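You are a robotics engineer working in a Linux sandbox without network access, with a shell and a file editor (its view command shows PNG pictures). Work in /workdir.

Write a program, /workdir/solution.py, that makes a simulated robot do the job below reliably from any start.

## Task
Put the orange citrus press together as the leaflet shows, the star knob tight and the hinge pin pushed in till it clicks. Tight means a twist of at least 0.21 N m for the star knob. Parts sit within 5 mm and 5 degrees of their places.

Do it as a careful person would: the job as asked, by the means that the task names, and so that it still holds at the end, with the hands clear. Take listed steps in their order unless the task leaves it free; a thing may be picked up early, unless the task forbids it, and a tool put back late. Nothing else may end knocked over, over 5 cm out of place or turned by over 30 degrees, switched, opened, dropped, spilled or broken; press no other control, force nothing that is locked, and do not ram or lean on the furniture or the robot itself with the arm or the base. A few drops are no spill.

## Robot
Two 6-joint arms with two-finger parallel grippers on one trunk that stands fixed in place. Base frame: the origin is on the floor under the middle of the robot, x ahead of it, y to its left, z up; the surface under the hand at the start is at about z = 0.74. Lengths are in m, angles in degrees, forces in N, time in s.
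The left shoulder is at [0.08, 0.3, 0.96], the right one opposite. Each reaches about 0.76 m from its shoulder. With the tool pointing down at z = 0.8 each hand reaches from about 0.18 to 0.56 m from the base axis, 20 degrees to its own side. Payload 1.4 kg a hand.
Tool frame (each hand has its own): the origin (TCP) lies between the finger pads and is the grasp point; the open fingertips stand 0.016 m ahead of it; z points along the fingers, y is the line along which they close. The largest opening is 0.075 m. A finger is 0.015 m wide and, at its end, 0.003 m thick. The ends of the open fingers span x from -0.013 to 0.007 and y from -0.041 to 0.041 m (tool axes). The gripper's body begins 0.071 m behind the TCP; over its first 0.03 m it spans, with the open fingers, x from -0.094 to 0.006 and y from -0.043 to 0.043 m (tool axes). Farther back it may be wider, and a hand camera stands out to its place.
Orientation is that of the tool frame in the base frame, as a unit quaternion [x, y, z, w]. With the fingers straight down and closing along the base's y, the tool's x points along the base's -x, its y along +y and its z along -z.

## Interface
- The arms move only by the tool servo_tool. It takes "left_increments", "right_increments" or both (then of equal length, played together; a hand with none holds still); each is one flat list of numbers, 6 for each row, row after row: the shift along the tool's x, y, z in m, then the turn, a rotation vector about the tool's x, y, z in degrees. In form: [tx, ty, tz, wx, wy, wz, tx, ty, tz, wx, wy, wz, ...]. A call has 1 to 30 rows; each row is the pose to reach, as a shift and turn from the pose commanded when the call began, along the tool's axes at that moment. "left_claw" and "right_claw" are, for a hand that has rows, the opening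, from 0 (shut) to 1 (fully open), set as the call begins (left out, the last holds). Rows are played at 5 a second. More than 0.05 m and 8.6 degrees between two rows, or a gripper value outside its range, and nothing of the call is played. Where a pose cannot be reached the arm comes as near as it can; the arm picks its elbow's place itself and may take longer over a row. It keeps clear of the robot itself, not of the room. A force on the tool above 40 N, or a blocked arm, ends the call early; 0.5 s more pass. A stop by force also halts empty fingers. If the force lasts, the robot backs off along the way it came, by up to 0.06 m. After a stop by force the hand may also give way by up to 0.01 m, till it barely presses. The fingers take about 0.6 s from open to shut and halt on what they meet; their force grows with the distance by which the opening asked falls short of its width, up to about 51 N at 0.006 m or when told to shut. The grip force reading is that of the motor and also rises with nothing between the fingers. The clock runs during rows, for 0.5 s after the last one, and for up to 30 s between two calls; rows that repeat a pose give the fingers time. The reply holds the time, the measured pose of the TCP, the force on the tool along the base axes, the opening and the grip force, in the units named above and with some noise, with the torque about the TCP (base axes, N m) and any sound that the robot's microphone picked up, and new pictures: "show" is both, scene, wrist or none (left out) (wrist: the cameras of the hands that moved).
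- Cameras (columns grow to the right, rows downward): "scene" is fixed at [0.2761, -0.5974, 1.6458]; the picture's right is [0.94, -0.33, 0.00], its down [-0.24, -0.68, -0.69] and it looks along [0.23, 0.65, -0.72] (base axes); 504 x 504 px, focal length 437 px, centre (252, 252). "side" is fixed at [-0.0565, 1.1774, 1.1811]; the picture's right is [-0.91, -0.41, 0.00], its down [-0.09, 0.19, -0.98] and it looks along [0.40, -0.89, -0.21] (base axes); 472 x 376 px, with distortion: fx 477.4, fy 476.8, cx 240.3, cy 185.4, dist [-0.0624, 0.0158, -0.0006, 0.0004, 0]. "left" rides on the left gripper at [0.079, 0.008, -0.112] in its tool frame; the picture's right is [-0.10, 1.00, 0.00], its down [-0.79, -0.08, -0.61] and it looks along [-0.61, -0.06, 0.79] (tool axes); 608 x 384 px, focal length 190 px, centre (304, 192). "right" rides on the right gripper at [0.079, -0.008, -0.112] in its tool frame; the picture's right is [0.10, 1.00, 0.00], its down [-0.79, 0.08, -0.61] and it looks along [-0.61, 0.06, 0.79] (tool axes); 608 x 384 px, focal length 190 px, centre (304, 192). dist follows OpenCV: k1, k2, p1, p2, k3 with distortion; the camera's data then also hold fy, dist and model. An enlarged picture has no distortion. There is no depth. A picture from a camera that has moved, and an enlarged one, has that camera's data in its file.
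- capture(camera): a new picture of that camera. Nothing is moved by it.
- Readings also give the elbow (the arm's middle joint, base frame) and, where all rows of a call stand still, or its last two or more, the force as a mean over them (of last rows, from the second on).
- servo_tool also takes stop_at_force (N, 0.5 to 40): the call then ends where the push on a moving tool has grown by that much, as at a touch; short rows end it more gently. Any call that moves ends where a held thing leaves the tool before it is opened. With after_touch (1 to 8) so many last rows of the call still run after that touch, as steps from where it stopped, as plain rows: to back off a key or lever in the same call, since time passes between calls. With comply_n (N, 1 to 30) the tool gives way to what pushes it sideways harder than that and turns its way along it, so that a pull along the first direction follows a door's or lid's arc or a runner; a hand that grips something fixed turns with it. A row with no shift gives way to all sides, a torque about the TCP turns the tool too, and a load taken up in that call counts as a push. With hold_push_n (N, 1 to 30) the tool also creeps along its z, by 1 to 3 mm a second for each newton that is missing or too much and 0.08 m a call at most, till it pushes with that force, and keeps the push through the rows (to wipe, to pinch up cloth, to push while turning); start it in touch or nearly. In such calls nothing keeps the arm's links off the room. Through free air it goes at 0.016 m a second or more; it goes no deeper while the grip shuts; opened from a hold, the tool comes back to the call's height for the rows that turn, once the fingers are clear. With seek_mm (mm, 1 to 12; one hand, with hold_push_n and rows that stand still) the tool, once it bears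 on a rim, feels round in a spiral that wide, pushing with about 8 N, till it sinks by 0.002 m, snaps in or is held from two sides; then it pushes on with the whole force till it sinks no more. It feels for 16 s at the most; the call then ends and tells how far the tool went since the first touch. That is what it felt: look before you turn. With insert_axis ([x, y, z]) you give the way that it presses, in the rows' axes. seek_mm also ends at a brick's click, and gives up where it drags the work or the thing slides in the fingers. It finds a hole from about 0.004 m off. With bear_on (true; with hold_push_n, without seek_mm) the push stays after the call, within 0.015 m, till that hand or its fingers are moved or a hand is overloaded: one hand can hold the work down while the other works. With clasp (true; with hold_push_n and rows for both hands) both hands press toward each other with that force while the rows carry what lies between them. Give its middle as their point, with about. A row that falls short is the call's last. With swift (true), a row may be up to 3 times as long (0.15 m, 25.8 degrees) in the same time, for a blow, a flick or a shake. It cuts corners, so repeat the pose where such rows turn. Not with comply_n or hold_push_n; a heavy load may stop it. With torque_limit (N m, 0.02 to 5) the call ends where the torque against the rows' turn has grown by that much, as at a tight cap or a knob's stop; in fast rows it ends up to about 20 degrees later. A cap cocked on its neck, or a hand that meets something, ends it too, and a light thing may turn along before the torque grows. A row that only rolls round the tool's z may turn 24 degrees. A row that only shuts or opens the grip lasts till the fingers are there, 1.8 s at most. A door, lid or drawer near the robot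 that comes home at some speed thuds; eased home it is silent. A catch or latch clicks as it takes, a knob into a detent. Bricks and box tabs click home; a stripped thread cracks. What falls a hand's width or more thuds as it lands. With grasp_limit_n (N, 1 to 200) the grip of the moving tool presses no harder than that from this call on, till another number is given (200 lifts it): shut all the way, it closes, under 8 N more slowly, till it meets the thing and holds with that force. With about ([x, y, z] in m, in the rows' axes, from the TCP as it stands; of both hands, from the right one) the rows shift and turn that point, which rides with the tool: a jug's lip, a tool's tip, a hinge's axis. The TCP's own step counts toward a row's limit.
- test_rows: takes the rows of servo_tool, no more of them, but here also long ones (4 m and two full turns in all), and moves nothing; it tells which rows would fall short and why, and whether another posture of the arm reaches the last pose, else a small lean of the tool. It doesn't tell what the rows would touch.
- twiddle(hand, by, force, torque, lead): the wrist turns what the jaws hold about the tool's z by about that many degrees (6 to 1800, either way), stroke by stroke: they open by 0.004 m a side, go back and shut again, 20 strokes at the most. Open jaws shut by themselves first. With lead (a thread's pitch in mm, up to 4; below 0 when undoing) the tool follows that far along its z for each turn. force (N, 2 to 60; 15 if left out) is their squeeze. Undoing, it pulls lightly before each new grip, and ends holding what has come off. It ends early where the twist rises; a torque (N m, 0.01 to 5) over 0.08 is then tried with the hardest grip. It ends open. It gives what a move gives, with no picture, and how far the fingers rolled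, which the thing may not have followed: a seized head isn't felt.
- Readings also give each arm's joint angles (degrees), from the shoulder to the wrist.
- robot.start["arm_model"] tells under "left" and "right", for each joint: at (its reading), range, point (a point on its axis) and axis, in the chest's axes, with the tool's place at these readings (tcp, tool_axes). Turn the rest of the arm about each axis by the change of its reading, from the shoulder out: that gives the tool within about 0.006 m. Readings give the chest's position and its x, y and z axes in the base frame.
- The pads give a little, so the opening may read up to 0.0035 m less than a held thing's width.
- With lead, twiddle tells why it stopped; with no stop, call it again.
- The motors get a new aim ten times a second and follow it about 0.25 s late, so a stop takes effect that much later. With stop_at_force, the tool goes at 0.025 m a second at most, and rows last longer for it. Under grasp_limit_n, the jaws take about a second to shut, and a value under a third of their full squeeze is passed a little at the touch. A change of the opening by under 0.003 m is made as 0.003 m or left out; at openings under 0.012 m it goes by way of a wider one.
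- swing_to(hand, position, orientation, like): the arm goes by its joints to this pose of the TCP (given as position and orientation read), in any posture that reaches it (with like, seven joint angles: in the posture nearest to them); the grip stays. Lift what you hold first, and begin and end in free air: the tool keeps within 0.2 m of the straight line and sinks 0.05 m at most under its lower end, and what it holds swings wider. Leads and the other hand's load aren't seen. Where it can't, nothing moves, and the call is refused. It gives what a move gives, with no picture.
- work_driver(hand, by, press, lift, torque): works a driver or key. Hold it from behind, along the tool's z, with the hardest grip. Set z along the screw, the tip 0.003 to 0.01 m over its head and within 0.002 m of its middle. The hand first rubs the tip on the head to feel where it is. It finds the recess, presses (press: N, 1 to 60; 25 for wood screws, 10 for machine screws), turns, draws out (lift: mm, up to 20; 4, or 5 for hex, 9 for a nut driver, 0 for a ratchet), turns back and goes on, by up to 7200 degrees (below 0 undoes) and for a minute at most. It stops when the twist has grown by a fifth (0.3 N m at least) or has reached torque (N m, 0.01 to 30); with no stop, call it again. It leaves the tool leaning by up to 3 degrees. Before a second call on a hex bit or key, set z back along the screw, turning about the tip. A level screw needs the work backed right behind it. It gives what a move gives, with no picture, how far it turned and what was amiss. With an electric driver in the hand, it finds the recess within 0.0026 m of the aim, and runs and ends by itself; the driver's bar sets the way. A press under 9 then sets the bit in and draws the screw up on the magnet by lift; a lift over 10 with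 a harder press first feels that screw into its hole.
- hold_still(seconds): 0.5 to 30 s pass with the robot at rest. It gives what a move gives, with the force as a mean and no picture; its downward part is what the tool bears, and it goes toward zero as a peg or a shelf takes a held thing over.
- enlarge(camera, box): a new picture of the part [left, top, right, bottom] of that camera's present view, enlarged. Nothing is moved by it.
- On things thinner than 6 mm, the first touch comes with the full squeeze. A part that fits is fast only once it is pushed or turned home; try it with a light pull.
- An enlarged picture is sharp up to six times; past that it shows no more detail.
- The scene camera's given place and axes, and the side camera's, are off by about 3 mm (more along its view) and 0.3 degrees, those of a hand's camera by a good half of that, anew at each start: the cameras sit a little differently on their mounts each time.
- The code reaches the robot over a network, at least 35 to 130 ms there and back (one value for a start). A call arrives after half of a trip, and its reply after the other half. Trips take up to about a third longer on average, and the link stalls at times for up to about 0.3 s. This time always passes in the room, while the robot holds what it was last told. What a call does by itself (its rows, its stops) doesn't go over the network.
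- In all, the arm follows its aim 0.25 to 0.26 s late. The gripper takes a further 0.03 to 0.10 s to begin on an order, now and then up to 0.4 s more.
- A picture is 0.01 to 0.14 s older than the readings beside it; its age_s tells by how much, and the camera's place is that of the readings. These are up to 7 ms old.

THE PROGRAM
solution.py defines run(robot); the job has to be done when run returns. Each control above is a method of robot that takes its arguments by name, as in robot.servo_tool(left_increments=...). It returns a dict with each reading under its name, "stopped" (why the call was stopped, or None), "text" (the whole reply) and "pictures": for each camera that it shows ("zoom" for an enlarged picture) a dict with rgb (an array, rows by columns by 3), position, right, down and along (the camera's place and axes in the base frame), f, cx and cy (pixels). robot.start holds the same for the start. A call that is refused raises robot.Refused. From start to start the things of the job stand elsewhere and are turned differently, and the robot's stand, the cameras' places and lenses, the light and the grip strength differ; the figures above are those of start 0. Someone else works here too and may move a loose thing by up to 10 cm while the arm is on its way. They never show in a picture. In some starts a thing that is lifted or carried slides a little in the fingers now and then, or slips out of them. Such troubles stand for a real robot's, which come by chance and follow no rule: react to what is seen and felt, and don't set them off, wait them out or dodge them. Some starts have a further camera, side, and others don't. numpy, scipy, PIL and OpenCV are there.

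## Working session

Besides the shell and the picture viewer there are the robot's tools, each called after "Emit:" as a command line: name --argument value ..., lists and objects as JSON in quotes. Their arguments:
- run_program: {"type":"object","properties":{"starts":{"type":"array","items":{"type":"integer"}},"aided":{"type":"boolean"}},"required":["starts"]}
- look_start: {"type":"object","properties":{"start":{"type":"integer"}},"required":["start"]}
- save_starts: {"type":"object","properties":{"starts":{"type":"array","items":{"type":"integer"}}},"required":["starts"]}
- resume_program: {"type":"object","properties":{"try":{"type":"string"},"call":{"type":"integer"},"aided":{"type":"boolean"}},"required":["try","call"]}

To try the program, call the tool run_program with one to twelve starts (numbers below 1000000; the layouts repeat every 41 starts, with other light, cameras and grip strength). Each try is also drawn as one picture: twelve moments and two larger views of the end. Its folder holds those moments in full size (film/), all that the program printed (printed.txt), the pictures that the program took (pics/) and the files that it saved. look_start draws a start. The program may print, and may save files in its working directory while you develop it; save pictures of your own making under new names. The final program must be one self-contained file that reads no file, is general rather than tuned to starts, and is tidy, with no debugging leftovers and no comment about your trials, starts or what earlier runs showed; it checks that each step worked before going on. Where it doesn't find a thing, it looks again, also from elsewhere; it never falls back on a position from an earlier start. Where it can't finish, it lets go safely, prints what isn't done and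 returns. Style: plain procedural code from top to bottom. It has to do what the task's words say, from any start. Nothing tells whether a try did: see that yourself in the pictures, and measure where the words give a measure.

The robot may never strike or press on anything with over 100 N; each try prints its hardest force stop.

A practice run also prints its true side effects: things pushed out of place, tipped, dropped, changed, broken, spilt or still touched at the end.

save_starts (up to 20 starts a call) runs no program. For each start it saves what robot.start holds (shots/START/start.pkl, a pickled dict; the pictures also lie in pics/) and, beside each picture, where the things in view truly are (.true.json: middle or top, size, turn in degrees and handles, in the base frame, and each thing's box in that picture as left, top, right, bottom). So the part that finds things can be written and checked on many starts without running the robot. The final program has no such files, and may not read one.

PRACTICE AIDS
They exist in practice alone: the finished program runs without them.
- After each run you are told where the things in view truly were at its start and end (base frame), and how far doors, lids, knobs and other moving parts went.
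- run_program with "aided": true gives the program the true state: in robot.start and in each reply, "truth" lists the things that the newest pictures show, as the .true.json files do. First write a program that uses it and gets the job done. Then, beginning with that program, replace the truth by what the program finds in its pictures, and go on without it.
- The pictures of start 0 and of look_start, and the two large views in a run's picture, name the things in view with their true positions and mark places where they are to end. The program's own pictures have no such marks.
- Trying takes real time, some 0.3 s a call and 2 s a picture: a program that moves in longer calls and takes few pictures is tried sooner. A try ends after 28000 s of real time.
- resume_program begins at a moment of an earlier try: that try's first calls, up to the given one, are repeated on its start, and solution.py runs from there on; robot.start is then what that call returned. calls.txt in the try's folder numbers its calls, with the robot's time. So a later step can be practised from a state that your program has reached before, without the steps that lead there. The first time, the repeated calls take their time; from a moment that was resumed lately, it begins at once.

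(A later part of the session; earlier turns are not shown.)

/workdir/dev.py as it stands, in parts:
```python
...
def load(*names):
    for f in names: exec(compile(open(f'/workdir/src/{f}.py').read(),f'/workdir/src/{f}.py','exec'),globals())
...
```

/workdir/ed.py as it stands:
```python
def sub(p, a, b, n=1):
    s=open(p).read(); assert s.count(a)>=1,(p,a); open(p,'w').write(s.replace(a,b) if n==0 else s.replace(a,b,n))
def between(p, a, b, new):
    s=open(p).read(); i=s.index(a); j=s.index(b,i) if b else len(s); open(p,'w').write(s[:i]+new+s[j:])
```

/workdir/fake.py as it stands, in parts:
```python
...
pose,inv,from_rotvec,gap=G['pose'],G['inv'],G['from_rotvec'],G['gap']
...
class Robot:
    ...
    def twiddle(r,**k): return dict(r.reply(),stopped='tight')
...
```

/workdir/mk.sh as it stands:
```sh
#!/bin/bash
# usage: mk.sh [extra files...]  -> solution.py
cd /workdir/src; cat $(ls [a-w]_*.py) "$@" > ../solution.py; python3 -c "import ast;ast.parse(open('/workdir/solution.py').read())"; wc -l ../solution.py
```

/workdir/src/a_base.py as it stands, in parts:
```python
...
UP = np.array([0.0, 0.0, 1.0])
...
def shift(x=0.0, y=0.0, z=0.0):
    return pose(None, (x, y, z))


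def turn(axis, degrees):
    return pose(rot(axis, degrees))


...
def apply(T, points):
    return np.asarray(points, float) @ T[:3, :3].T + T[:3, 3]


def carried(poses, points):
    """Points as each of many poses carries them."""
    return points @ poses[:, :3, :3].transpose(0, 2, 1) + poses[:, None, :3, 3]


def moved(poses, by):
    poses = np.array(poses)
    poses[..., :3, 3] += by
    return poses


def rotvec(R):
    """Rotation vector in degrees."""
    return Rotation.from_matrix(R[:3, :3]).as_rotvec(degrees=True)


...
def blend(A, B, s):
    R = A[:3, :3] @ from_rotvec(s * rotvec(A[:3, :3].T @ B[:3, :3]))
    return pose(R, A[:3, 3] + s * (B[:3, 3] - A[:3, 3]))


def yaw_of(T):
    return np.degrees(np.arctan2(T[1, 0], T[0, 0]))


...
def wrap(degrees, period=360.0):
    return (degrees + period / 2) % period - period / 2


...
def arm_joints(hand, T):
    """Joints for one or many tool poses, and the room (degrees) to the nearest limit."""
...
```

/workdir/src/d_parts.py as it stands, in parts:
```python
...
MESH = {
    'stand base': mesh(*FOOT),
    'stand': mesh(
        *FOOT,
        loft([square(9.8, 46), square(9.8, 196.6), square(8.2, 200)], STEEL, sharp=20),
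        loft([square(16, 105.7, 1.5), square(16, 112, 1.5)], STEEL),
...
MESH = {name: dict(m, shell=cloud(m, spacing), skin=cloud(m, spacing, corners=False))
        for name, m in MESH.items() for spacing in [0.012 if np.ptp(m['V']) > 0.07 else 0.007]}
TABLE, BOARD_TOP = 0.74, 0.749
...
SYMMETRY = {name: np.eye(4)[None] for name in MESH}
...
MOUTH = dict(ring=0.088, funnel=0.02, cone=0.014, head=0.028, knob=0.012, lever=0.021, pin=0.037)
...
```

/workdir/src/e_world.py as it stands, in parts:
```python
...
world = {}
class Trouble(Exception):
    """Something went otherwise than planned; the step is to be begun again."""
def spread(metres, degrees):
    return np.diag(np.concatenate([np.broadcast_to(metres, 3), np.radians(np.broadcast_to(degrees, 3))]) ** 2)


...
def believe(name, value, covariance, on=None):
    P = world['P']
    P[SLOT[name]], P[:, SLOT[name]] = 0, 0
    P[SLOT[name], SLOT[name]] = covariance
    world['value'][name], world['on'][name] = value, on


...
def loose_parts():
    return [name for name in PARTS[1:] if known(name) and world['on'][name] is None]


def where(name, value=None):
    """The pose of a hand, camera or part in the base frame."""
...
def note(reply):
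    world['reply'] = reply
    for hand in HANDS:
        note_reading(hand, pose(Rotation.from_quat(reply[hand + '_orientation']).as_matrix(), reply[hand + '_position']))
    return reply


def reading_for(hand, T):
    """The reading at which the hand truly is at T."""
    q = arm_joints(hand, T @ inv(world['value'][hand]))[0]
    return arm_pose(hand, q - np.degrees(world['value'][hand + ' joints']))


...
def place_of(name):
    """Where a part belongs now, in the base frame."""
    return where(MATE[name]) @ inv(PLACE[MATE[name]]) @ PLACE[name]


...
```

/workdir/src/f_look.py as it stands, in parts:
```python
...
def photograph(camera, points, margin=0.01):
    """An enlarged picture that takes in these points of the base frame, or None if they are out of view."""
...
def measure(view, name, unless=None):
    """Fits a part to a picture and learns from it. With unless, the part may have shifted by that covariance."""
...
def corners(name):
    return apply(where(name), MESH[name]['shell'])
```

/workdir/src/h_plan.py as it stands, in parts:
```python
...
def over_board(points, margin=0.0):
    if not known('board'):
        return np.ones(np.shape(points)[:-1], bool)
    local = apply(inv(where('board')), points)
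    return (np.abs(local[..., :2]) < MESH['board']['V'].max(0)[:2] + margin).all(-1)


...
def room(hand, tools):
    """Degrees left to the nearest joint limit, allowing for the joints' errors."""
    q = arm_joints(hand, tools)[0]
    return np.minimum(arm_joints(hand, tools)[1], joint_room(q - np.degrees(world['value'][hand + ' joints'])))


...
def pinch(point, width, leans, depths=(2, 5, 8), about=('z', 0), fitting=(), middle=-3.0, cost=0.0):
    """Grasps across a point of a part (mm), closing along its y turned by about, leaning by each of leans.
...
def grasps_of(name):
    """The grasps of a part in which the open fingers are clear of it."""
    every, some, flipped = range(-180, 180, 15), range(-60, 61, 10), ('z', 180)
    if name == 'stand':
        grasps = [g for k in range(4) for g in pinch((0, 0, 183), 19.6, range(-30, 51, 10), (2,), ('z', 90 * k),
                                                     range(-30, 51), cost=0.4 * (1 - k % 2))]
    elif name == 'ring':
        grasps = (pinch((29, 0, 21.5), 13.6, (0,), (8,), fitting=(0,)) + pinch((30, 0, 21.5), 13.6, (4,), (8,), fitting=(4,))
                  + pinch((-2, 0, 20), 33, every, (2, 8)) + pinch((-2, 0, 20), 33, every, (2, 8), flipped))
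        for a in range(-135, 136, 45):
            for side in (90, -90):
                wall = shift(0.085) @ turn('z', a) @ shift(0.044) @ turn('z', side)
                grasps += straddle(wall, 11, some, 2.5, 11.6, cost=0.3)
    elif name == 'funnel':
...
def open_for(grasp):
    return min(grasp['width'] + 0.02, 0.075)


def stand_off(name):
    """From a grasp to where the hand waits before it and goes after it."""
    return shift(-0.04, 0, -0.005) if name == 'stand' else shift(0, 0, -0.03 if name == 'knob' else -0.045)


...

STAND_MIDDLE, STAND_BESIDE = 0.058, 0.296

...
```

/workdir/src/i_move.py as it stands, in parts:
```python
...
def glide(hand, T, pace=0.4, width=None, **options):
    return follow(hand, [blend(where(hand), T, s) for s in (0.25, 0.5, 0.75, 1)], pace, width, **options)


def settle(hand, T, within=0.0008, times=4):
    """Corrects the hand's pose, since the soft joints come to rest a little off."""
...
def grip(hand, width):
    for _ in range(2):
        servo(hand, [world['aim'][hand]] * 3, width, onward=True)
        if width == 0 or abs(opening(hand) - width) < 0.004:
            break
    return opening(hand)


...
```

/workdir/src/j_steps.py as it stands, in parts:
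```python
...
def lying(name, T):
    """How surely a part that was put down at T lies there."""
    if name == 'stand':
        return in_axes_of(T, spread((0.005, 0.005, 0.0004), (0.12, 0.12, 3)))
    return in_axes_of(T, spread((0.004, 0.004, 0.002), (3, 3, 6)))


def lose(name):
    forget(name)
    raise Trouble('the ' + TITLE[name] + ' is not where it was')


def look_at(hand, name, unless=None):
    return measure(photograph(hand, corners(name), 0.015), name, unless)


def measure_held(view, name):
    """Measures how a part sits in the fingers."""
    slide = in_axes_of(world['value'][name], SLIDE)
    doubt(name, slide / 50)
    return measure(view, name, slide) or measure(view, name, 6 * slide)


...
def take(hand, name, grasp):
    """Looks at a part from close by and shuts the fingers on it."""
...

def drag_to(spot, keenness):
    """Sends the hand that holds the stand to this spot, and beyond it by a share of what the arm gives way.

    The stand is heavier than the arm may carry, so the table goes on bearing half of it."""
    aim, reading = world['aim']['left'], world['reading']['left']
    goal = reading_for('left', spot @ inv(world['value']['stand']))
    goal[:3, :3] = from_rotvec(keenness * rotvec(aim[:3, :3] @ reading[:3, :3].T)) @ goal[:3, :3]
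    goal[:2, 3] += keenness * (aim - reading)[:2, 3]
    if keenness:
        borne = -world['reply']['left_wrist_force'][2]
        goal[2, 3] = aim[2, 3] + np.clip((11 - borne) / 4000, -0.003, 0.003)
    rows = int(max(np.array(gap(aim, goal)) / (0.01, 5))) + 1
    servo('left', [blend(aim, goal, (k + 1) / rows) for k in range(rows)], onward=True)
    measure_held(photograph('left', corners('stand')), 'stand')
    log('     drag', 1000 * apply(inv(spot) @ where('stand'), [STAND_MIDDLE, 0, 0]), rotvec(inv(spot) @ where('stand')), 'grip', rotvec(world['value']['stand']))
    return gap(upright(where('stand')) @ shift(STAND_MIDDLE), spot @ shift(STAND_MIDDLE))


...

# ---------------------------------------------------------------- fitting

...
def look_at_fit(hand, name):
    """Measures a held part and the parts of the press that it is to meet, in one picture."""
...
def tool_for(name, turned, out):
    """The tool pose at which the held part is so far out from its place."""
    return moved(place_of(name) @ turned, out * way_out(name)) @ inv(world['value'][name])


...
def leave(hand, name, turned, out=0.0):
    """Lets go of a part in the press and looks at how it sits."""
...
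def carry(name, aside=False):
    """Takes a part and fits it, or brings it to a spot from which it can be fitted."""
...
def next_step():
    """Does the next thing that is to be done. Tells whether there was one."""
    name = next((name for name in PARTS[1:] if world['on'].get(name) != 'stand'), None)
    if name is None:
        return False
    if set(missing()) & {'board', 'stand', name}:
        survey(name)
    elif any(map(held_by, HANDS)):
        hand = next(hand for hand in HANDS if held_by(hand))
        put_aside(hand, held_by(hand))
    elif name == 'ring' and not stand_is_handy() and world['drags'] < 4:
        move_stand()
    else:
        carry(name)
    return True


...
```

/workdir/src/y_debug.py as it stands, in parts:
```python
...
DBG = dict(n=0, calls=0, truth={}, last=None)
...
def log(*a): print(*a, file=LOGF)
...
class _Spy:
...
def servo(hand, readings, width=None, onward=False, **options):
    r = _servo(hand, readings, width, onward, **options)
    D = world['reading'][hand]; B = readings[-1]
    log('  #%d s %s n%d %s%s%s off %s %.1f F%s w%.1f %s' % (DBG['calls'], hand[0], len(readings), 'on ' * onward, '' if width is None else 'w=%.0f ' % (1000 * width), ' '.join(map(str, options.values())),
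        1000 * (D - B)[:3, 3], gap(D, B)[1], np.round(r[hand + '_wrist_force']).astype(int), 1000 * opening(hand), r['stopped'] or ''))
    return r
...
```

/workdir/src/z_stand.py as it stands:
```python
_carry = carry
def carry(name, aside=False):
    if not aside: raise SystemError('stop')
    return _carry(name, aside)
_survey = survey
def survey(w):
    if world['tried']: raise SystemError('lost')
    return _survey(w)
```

```bash
cd /workdir && python3 - <<'E'
from ed import *
between('src/h_plan.py',"STAND_MIDDLE, STAND_BESIDE",None,
'''STAND_MIDDLE = shift(0.058)
STRIP = (0.2, 0.392)  # The free strip of table, along the board's y.


def upright(T):
    """The stand set squarely on the table where the middle of its foot is."""
    return shift(*(T @ STAND_MIDDLE)[:2, 3], TABLE) @ turn('z', yaw_of(T)) @ inv(STAND_MIDDLE)


def stand_path(start, by):
    """Upright poses in which the stand turns by that angle and comes near the robot, keeping to its strip."""
    board, middle = where('board'), (start @ STAND_MIDDLE)[:3, 3]
    front = apply(board, [-0.15, 0.1, 0])[0]
    goal = np.clip(middle[0], *(np.clip(front, (0.25, 0.29), 0.345) + STAND_MIDDLE[0, 3]))
    beside, path = apply(inv(board), middle)[1], [upright(start)]
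    for s in np.linspace(0, 1, int(max(abs(goal - middle[0]) / 0.02, abs(by) / 12)) + 3)[1:]:
        turned = turn('z', yaw_of(start) + s * by) @ inv(STAND_MIDDLE)
        half = (apply(turned, MESH['stand base']['V']) @ board[:3, 1]).max()
        beside += np.clip(max(min(beside, STRIP[1] - half), STRIP[0] + half) - beside, -0.008, 0.008)
        x = middle[0] + s * (goal - middle[0])
        path.append(shift(x, (beside - apply(inv(board), [x, 0, TABLE])[1]) / board[1, 1], TABLE) @ turned)
    return np.array(path)


def stand_carry(start, yaw, grasps):
    """The cheapest way for the left hand to slide the stand to that yaw: its cost, the grasp and the path."""
    best = (np.inf, None, None)
    short = wrap(yaw - yaw_of(start))
    for by in (short, short - np.copysign(360, short)):
        path = stand_path(start, by)
        tools = path[:, None] @ np.array([g['T'] for g in grasps])
        roll = arm_joints('left', tools)[0][..., 5]
        spare = np.minimum(room('left', tools).min(0), room('left', tools[[0, -1]] @ stand_off('stand')).min(0))
        spare -= 1000 * (np.abs(np.diff(roll, axis=0)).max(0) > 90)
        cost = np.where(spare > 2.5, 2 * np.exp(-np.maximum(spare, 0) / 5) + [g['cost'] for g in grasps], np.inf)
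        if cost.min() + abs(by) / 200 < best[0]:
            best = (cost.min() + abs(by) / 200, grasps[cost.argmin()], path)
    return best


def choose_stand_carry():
    """The first carry of the cheapest way to turn the stand's pad away from the robot: its grasp and its path."""
    grasps = grasps_of('stand')
    best = stand_carry(where('stand'), 0, grasps)
    for yaw in range(-165, 181, 15):
        cost, grasp, path = stand_carry(where('stand'), yaw, grasps)
        if grasp:
            cost += 1.5 + min(stand_carry(path[-1], 0, grasps)[0], 10 + abs(yaw) / 10)
        if cost < best[0]:
            best = (cost, grasp, path)
    if not best[1]:
        raise Trouble('the stand is out of reach')
    return best[1:]


def stand_is_handy():
    distance, angle = gap(where('stand') @ STAND_MIDDLE, stand_path(where('stand'), 0)[-1] @ STAND_MIDDLE)
    return distance < 0.014 and abs(yaw_of(where('stand'))) < 20
''')
sub('src/h_plan.py',"""        grasps = [g for k in range(4) for g in pinch((0, 0, 183), 19.6, range(-30, 51, 10), (2,), ('z', 90 * k),
                                                     range(-30, 51), cost=0.4 * (1 - k % 2))]""",
"""        grasps = [g for k in range(4)
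                  for g in pinch((0, 0, 180), 19.6, range(-30, 51, 10), (2,), ('z', 90 * k), cost=3.0 * (k % 2))]""")
between('src/j_steps.py','def drag_to','# ---------------------------------------------------------------- fitting',
'''def drag_to(spot, keenness=0.8):
    """Sends the hand that holds the stand to this spot, and beyond it by a share of what the arm gives way.

    The stand is heavier than the arm may carry, so the table goes on bearing a part of it. Gives how far off it is."""
    aim, reading = world['aim']['left'], world['reading']['left']
    goal = reading_for('left', spot @ inv(world['value']['stand']))
    goal[:3, :3] = from_rotvec(keenness * rotvec(aim[:3, :3] @ reading[:3, :3].T)) @ goal[:3, :3]
    goal[:2, 3] += keenness * (aim - reading)[:2, 3]
    if keenness:
        borne = -world['reply']['left_wrist_force'][2]
        goal[2, 3] = aim[2, 3] + np.clip((12 - borne) / 3500, -0.004, 0.004)
    rows = int(max(np.array(gap(aim, goal)) / (0.01, 5))) + 1
    servo('left', [blend(aim, goal, (k + 1) / rows) for k in range(rows)], onward=True)
    measure_held(photograph('left', corners('stand')), 'stand')
    log('     drag', 1000 * (inv(spot @ STAND_MIDDLE) @ where('stand') @ STAND_MIDDLE)[:3, 3], rotvec(inv(spot) @ where('stand')), 'grip', rotvec(inv(world['tried'][-1][2]) @ inv(world['value']['stand'])))
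    return gap(upright(where('stand')) @ STAND_MIDDLE, spot @ STAND_MIDDLE)


def move_stand():
    """Slides the stand to where the left arm can work straight above it."""
    grasp, path = choose_stand_carry()
    swept = cKDTree(carried(path, MESH['stand base']['shell']).reshape(-1, 3))
    for name in loose_parts():
        if swept.query(corners(name))[0].min() < 0.012 and not over_board(corners(name), 0.01).all():
            return carry(name, aside=True)
    take('left', 'stand', grasp)
    world['drags'] += 1
    by = np.unwrap([yaw_of(where('stand'))] + [yaw_of(T) for T in path], period=360)
    path = stand_path(where('stand'), by[-1] - by[0])
    for k, spot in enumerate(path):
        within = (0.016, 9) if k + 1 < len(path) else (0.008, 5)
        if not any(np.less(drag_to(spot), within).all() for _ in range(4)):
            break
    for _ in range(2):
        drag_to(upright(where('stand')), 0)
    spot = upright(where('stand'))
    grip('left', open_for(grasp))
    believe('stand', spot, lying('stand', spot))
    glide('left', spot @ grasp['T'] @ stand_off('stand'))
    if not look_at('left', 'stand', 2 * lying('stand', spot)):
        lose('stand')


''')
sub('src/j_steps.py',"world['drags'] < 4","world['drags'] < 5")
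E
./mk.sh y_debug.py z_stand.py; for s in 14 10 22 2 3 24 35 17; do python3 fake.py $s 1; grep -E "^take" /tmp/fk/log.txt | tr '\n' ' '; done
```

```text
1978 ../solution.py
END calls 70 real 4s cpu 5s fitted []
take(left stand lean10 w20) #7 take(left stand lean0 w20) #41 END calls 72 real 4s cpu 4s fitted []
take(left stand lean30 w20) #7 take(left stand lean0 w20) #37 END calls 71 real 3s cpu 4s fitted []
take(left stand lean30 w20) #8 take(left stand lean0 w20) #40 END calls 72 real 4s cpu 4s fitted []
take(left stand lean10 w20) #7 take(left stand lean0 w20) #39 END calls 31 real 2s cpu 2s fitted []
take(left stand lean20 w20) #7 END calls 59 real 4s cpu 5s fitted []
take(left stand lean10 w20) #7 take(left stand lean0 w20) #32 END calls 70 real 4s cpu 5s fitted []
take(left stand lean10 w20) #7 take(left stand lean0 w20) #43 END calls 70 real 4s cpu 4s fitted []
take(left stand lean20 w20) #7 take(left stand lean0 w20) #37 
```

```bash
cd /workdir && cat > mkres.py <<'E'
"""mkres.py RUNDIR CALL -> src/y_state.py (state at that next_step). Without CALL lists the calls."""
import sys,pickle,base64,zlib
f=open('runs/%s/steps.pkl'%sys.argv[1],'rb'); S=[]
try:
    while True: S.append(pickle.load(f))
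except EOFError: pass
if len(sys.argv)<3: print([(c,[n[0] for n,o in s['on'].items() if o=='stand']) for c,s in S]); sys.exit()
c,s=[x for x in S if x[0]==int(sys.argv[2])][0]
open('src/y_state.py','w').write('''
import base64, zlib
def begin(robot):
    world.update(dict(drags=0), **pickle.loads(zlib.decompress(base64.b64decode(%r))))
    world['robot'] = _Spy(robot); DBG['calls'] = %d
_rise = rise
def rise(hand, by):
    if by == 0.06: _rise(hand, by)
'''%(base64.b64encode(zlib.compress(pickle.dumps(s))).decode(),c))
E
python3 mkres.py 012_start8; python3 mkres.py 012_start8 168; sed -n 166,170p runs/012_start8/calls.txt
cat > src/z_knob.py <<'E'
def brief(r, hand):
    return ' '.join('%s=%s' % (k.replace(hand + '_', ''), r[k]) for k in r if k in ('time_s', 'stopped', 'fingers rolled', 'strokes', hand + '_position', hand + '_ft_torque', hand + '_gripper_width', hand + '_gripper_force', hand + '_joint angles') or (k not in DBG['keys'] and k not in ('pictures','truth')))
def screw_on(hand, turned):
    glide(hand, tool_for('knob', turned, MOUTH['knob'] - 0.007), 0.06, stop_at_force=8)
    look_at_fit(hand, 'knob')
    log(brief(world['reply'], hand))
    for k in range(9):
        reply = note(world['robot'].twiddle(hand=hand, by=360, force=15, torque=0.3, lead=1.25))
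        world['aim'][hand] = world['reading'][hand]
        log(brief(reply, hand), '|', reply['text'].split('chest axes')[1].split('\n', 1)[1].replace('\n', ' ; '))
        believe('knob', inv(where('stand')) @ moved(place_of('knob') @ turned, 0.003 * UP), spread((0.0005, 0.0005, 0.003), (1, 1, 20)), 'stand')
        view = photograph(hand, corners('knob'), 0.025)
        measure(view, 'head'); measure(view, 'knob'); log('   knob yaw', wrap(yaw_of(world['value']['knob']), 60))
        if reply['stopped']:
            break
    # own stroke
    T = place_of('knob') @ turned @ inv(inv(grasps_of('knob')[0]['T']))
    grip(hand, 0.05)
    ks = [where('knob') @ S @ grasps_of('knob')[0]['T'] for S in SYMMETRY['knob']]
    T = min(ks, key=lambda T: abs(arm_joints(hand, T)[0][5] + 50))
    glide(hand, T, 1.0); settle(hand, T)
    grip(hand, 0)
    for k in range(14):
        r = servo(hand, [world['aim'][hand] @ turn('z', 3)] * 3, onward=True)
        log('    tq', r[hand + '_ft_torque'], 'roll', r[hand + '_joint angles'][-1], 'lag', rotvec(inv(world['reading'][hand]) @ world['aim'][hand]), r[hand + '_gripper_force'], 'crack' in r['text'])
        if abs(r[hand + '_ft_torque'][2]) > 0.4: break
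    leave(hand, 'knob', turned)
    raise SystemError('done')
E
./mk.sh y_debug.py y_state.py z_knob.py
```

```text
[(2, []), (25, []), (37, []), (65, ['r']), (94, ['r', 'f']), (119, ['r', 'f', 'c']), (135, ['r', 'f', 'c']), (168, ['r', 'h', 'f', 'c']), (191, ['r', 'h', 'f', 'c', 'k']), (213, ['r', 'h', 'f', 'c', 'k']), (246, ['r', 'l', 'h', 'f', 'c', 'k']), (262, ['r', 'l', 'h', 'f', 'c', 'k']), (343, ['r', 'l', 'h', 'f', 'c', 'k']), (351, ['r', 'l', 'h', 'f', 'c', 'k']), (423, ['r', 'l', 'h', 'f', 'c', 'k']), (424, ['r', 'l', 'h', 'f', 'c', 'k']), (425, ['r', 'l', 'h', 'f', 'c', 'k']), (426, ['r', 'l', 'h', 'f', 'c', 'k']), (427, ['r', 'l', 'h', 'f', 'c', 'k']), (428, ['r', 'l', 'h', 'f', 'c', 'k'])]
166 204.3 s servo_tool
167 206.0 s servo_tool
168 206.1 s enlarge
169 210.7 s servo_tool
170 210.8 s enlarge
2006 ../solution.py
```

Emit:
resume_program --try "012_start8" --call 168 --aided true

```text
start 8: the program ran to its end; ended at 461 s after 45 calls; force stops 0; side effects: none; picture: runs/014_start8/film.png
truly, at the start (base frame, m): citrus press stand middle [0.451, 0.283, 0.85], turned -1.0 degrees; ring arm middle [0.44, 0.05, 0.767], turned -104.0 degrees; juice funnel middle [0.497, -0.16, 0.774], turned -104.0 degrees; reamer cone middle [0.388, -0.103, 0.769], turned -104.0 degrees; fork head middle [0.362, 0.132, 0.767], turned -104.0 degrees; press lever middle [0.548, 0.008, 0.786], turned -104.0 degrees; star knob middle [0.316, -0.003, 0.76], turned 69.0 degrees; hinge pin middle [0.337, 0.048, 0.759], turned -104.0 degrees; dried pineapple packet middle [0.3, 0.405, 0.753], turned -82.0 degrees; parts board middle [0.438, -0.023, 0.744], turned -104.0 degrees; candied ginger tin middle [0.41, 0.408, 0.753], turned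 -105.0 degrees; filler cap middle [0.28, 0.49, 0.749], turned -90.0 degrees; chard marker middle [0.365, 0.525, 0.775], turned -90.0 degrees; vent cap middle [0.42, -0.275, 0.75], turned -90.0 degrees; berry bar middle [0.515, 0.4, 0.75], turned -96.0 degrees; kale marker middle [0.415, 0.525, 0.775], turned -90.0 degrees
truly, at the end (base frame, m): citrus press stand middle [0.363, 0.298, 0.85], turned 1.0 degrees; ring arm middle [0.364, 0.298, 0.87], turned 1.0 degrees; juice funnel middle [0.391, 0.298, 0.857], turned -10.0 degrees; reamer cone middle [0.392, 0.297, 0.887], turned -75.0 degrees; fork head middle [0.317, 0.297, 0.93], turned 1.0 degrees; press lever middle [0.548, 0.008, 0.786], turned -104.0 degrees; star knob middle [0.305, 0.297, 0.959], turned -107.0 degrees; hinge pin middle [0.337, 0.048, 0.759], turned -104.0 degrees; dried pineapple packet middle [0.3, 0.405, 0.753], turned -82.0 degrees; candied ginger tin middle [0.41, 0.408, 0.753], turned -105.0 degrees; filler cap middle [0.28, 0.49, 0.749], turned -90.0 degrees; chard marker middle [0.365, 0.525, 0.775], turned -90.0 degrees; kale marker middle [0.415, 0.525, 0.775], turned -90.0 degrees; berry bar middle [0.515, 0.4, 0.75], turned -96.0 degrees; lamp post middle [0.531, 0.498, 0.835], turned -90.0 degrees; basil marker middle [0.465, 0.525, 0.775], turned -90.0 degrees
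```

```bash
cd /workdir; awk '/^screw_on/{f=1} f' runs/014_start8/log.txt | grep -v EXTRA | cut -c1-330 | head -90; tail -5 runs/014_start8/log.txt; grep -c . runs/014_start8/log.txt
```

```text
  m31 #213 l knob NO sc0.58 ev-33 su44 co0.72 len102 d[-0.2  0.8 -1.8][  0.9   1.1 -14. ] 0.1s
  m32 #213 l knob~ ok sc0.76 ev11 su5 co0.77 len102 d[ 0.9  0.5 -2.8][ -0.6  -0.6 -18.2] 0.2s
    learn m32 err [-2.7  3.2 -2.4] off -2.7 0.9 0.8
STOP done
END calls 213 real 533s cpu 6s fitted ['ring', 'funnel', 'cone', 'head', 'knob']
119
```

```bash
cd /workdir && grep -v EXTRA runs/014_start8/log.txt | sed -n '28,120p' | cut -c1-330
```

```text
  #182 s l n1  off [ 0.   0.4 -0.5] 0.3 F[ 0 -1 -2] w30.8 
  #183 s l n1  off [ 1.4 -0.6  0.2] 0.4 F[-3  1 -2] w30.8 
  #184 s l n1  off [0.5 0.1 0. ] 0.2 F[3 1 0] w30.8 
  m10 #185 l knob ok sc0.73 ev9 su0 co0.97 len62 d[ 0.2 -0.  -0.2][-0.1 -0.2 -0.2] 0.0s
  m11 #185 l knob~ ok sc0.74 ev9 su0 co0.97 len60 d[ 0.4 -0.1 -0.3][-0.4 -0.5 -0.5] 0.1s
    learn m10 err [-2.4  3.6 -1.7] off 15.0 1.4 0.5
  m12 #185 l head ok sc0.50 ev8 su1 co1.00 len103 d[-0.   0.3 -0.2][-0.1  0.  -0.1] 0.0s
    learn m12 err [-3.2  3.5 -1.4] off -1.0 0.5 0.7
  #186 s l n1  off [-0.6 -0.   0.8] 0.2 F[0 0 0] w30.8 
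  #187 s l n1  off [-0.1 -0.6  0.2] 0.2 F[0 0 1] w30.8 
  #188 s l n7 8 off [-1.6 -0.2  5. ] 0.2 F[-4 -1 -1] w30.8 stopped in row 6 (left hand): the force on the tool changed by as much as was asked; the commanded pose now lies on the row's line, as far along as the tool got
  m13 #189 l knob ok sc0.74 ev9 su0 co0.97 len61 d[ 0.3 -0.  -0.3][-0.1 -0.3  0.1] 0.0s
  m14 #189 l knob~ ok sc0.74 ev9 su0 co0.97 len58 d[ 0.5 -0.  -0.5][-0.1 -0.5  0.3] 0.1s
    learn m13 err [-2.7  3.5 -1.7] off 10.0 1.0 0.6
  m15 #189 l head ok sc0.48 ev5 su1 co1.00 len79 d[-0.3  0.3  0.4][-0.2 -0.1 -0.2] 0.0s
    learn m15 err [-3.2  3.6 -1.3] off -1.0 0.5 0.6
stopped=stopped in row 6 (left hand): the force on the tool changed by as much as was asked; the commanded pose now lies on the row's line, as far along as the tool got time_s=229.7 position=[0.3018, 0.2959, 0.9767] ft_torque=[0.03, -0.03, 0.01] gripper_width=0.0308 gripper_force=59.2 joint angles=[0.1, 0.8, 0.0, 104.2, 72.6, 89
stopped=None time_s=259.4 position=[0.3046, 0.2954, 0.9757] mean force=[-2.67, 0.55, -1.93] ft_torque=[-0.03, -0.04, -0.02] gripper_width=0.0483 gripper_force=0.1 joint angles=[0.8, 2.2, 0.0, 103.1, 73.2, 90.4, 3.1] right_mean force=[0.14, 0.1, 0.03] fingers rolled=360.0 strokes=4 | fingers rolled: 360.0 ; strokes: 4
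  m16 #191 l head ok sc0.38 ev4 su1 co1.00 len98 d[ 0.1 -0.4  0.2][ 0.   0.2 -0.1] 0.0s
    learn m16 err [-3.2  3.5 -1.4] off -1.0 0.5 0.7
  m17 #191 l knob ok sc0.76 ev13 su2 co0.87 len93 d[ 1.3 -0.6  1.2][0.3 0.2 3. ] 0.2s
    learn m17 err [-3.1  2.6 -2. ] off 4.7 0.6 0.3
   knob yaw 2.9757647901835966
stopped=None time_s=290.2 position=[0.3049, 0.2956, 0.9732] mean force=[1.89, 0.35, 0.5] ft_torque=[-0.04, 0.03, 0.03] gripper_width=0.0483 gripper_force=0.1 joint angles=[0.8, 2.2, 0.0, 103.6, 72.6, 90.7, 4.1] right_mean force=[0.09, 0.06, -0.13] fingers rolled=360.0 strokes=4 | fingers rolled: 360.0 ; strokes: 4
  m18 #193 l head ok sc0.45 ev6 su1 co1.00 len84 d[ 0.2 -0.1 -0.1][ 0.1  0.1 -0.1] 0.0s
    learn m18 err [-3.5  3.6 -1.2] off -0.8 0.2 0.7
  m19 #193 l knob ok sc0.74 ev13 su1 co0.86 len94 d[ 0.6 -0.3  0.2][0.  0.2 6.4] 0.2s
    learn m19 err [-3.2  2.7 -2.3] off 3.4 0.3 0.2
   knob yaw 6.391555276549994
stopped=None time_s=327.3 position=[0.3043, 0.2959, 0.9715] mean force=[-1.62, 0.24, -1.73] ft_torque=[0.01, -0.03, 0.01] gripper_width=0.0729 gripper_force=0.0 joint angles=[0.9, 1.6, 0.0, 104.5, 71.7, 91.4, 5.3] right_mean force=[0.08, 0.13, 0.06] fingers rolled=360.0 strokes=4 | fingers rolled: 360.0 ; strokes: 4
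  m20 #195 l head ok sc0.48 ev6 su1 co0.97 len83 d[-0.3  0.2  0. ][ 0.1  0.1 -0.1] 0.0s
    learn m20 err [-3.6  3.6 -1.1] off -0.8 0.3 0.7
  m21 #195 l knob ok sc0.73 ev13 su0 co0.81 len93 d[ 0.3 -0.1 -0.8][ 0.   0.  10.5] 0.2s
    learn m21 err [-3.4  2.9 -2.4] off 2.4 0.1 0.0
   knob yaw 10.532325263334911
stopped=None time_s=359.6 position=[0.3049, 0.2956, 0.9703] mean force=[-2.68, 0.45, -1.26] ft_torque=[-0.03, -0.02, 0.04] gripper_width=0.0486 gripper_force=0.1 joint angles=[1.2, 1.2, 0.0, 105.2, 71.0, 92.0, 6.6] right_mean force=[0.16, 0.02, 0.17] fingers rolled=360.0 strokes=4 | fingers rolled: 360.0 ; strokes: 4
  m22 #197 l head ok sc0.47 ev6 su1 co0.92 len90 d[-0.3  0.2 -0.3][ 0.1  0.1 -0.1] 0.0s
    learn m22 err [-3.6  3.6 -1.1] off -0.7 0.3 0.7
  m23 #197 l knob ok sc0.73 ev13 su1 co0.91 len91 d[ 0.  -0.  -1.7][-0.1 -0.  17.7] 0.2s
    learn m23 err [-3.5  2.9 -1.4] off 1.3 0.0 0.1
   knob yaw 17.68233827478305
stopped=None time_s=391.7 position=[0.3051, 0.2956, 0.9684] mean force=[1.39, 0.32, 0.42] ft_torque=[-0.07, 0.0, 0.0] gripper_width=0.0475 gripper_force=0.1 joint angles=[1.1, 0.6, 0.0, 106.1, 69.9, 92.2, 7.8] right_mean force=[-0.11, 0.27, 0.2] fingers rolled=360.0 strokes=4 | fingers rolled: 360.0 ; strokes: 4
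  m24 #199 l head ok sc0.48 ev7 su1 co0.92 len94 d[ 0.1 -0.2  0.2][0.1 0.1 0. ] 0.0s
    learn m24 err [-3.6  3.6 -1.1] off -0.7 0.3 0.7
  m25 #199 l knob ok sc0.75 ev13 su1 co0.85 len95 d[ 0.3 -0.1 -2.8][  0.3  -0.3 -23.4] 0.2s
    learn m25 err [-3.4  2.8 -1.3] off 0.4 0.1 0.4
   knob yaw -23.405029804482933
stopped=None time_s=422.4 position=[0.3061, 0.2952, 0.9669] mean force=[-2.9, 0.41, -1.31] ft_torque=[-0.03, -0.03, 0.04] gripper_width=0.0424 gripper_force=0.1 joint angles=[1.2, 0.9, 0.0, 106.2, 69.6, 92.4, 8.9] right_mean force=[0.13, -0.15, 0.24] fingers rolled=360.0 strokes=4 | fingers rolled: 360.0 ; strokes: 4
  m26 #201 l head ok sc0.42 ev6 su1 co0.87 len97 d[-0.2 -0.3  0.4][0.  0.1 0.1] 0.0s
    learn m26 err [-3.7  3.6 -1. ] off -0.6 0.4 0.7
  m27 #201 l knob ok sc0.75 ev12 su2 co0.88 len90 d[ 0.1 -0.  -3.9][  0.3  -0.6 -22.4] 0.3s
    learn m27 err [-3.5  2.9 -1.4] off -0.7 0.0 0.6
   knob yaw -22.419266705404997
stopped=the twist at the wrist rose to the torque asked for time_s=449.0 position=[0.3064, 0.2977, 0.9663] mean force=[1.0, 0.41, 0.63] ft_torque=[0.02, -0.04, 0.02] gripper_width=0.0435 gripper_force=0.1 joint angles=[-6.3, -4.8, 0.0, 111.7, 69.0, 93.1, 59.7] right_mean force=[0.12, 0.07, -0.02] fingers rolled=164.0 strokes=4 |
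  m28 #203 l head ok sc0.43 ev9 su3 co0.93 len165 d[-0.5 -1.3  0.6][ 0.3 -0.6  0.2] 0.1s
    learn m28 err [-3.6  3.3 -0.9] off -0.5 0.5 0.7
  m29 #203 l knob ok sc0.76 ev12 su2 co0.86 len92 d[ 0.2  0.5 -5. ][  0.1   0.2 -18.1] 0.2s
    learn m29 err [-3.3  2.8 -1.3] off -1.6 0.2 0.2
   knob yaw -18.10229442078405
  #204 s l n3 on w=50  off [0.  0.1 0. ] 0.2 F[-1  0  0] w50.5 
  #205 s l n6  off [ 0.9  0.1 -0.4] 0.4 F[-3  1 -2] w50.5 
  #206 s l n1  off [0.2 0.8 0.4] 0.3 F[-3 -1 -2] w50.5 
  #207 s l n1  off [0.  0.1 0. ] 0.2 F[2 0 1] w50.5 
  #208 s l n3 on w=0  off [-0.2 -0.2 -0.2] 0.3 F[1 2 2] w30.8 
  #209 s l n3 on  off [-0.4 -0.6 -0.6] 2.2 F[-4  1  0] w30.8 
    tq [-0.25, -0.26, 0.48] roll 36.8 lag [ 0.1 -0.1  2.2] 58.9 False
leave(left knob .) #209
  #210 s l n4 on  off [0.2 1.  0.1] 0.3 F[ 0 -2  1] w30.8 
  #211 s l n3 on w=43  off [-0.2  1.7  0.3] 0.2 F[ 1 -1  1] w42.9 
  #212 s l n5  off [-1.6 -1.  -1.8] 0.4 F[ 0  0 -3] w42.9 
  m30 #213 l head ok sc0.58 ev16 su1 co0.78 len164 d[-0.7 -0.6  0.3][-0.  -0.3  0.1] 0.0s
    learn m30 err [-3.7  3.4 -0.8] off -0.4 0.5 0.6
  m31 #213 l knob NO sc0.58 ev-33 su44 co0.72 len102 d[-0.2  0.8 -1.8][  0.9   1.1 -14. ] 0.1s
  m32 #213 l knob~ ok sc0.76 ev11 su5 co0.77 len102 d[ 0.9  0.5 -2.8][ -0.6  -0.6 -18.2] 0.2s
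    learn m32 err [-2.7  3.2 -2.4] off -2.7 0.9 0.8
STOP done
END calls 213 real 533s cpu 6s fitted ['ring', 'funnel', 'cone', 'head', 'knob']
```

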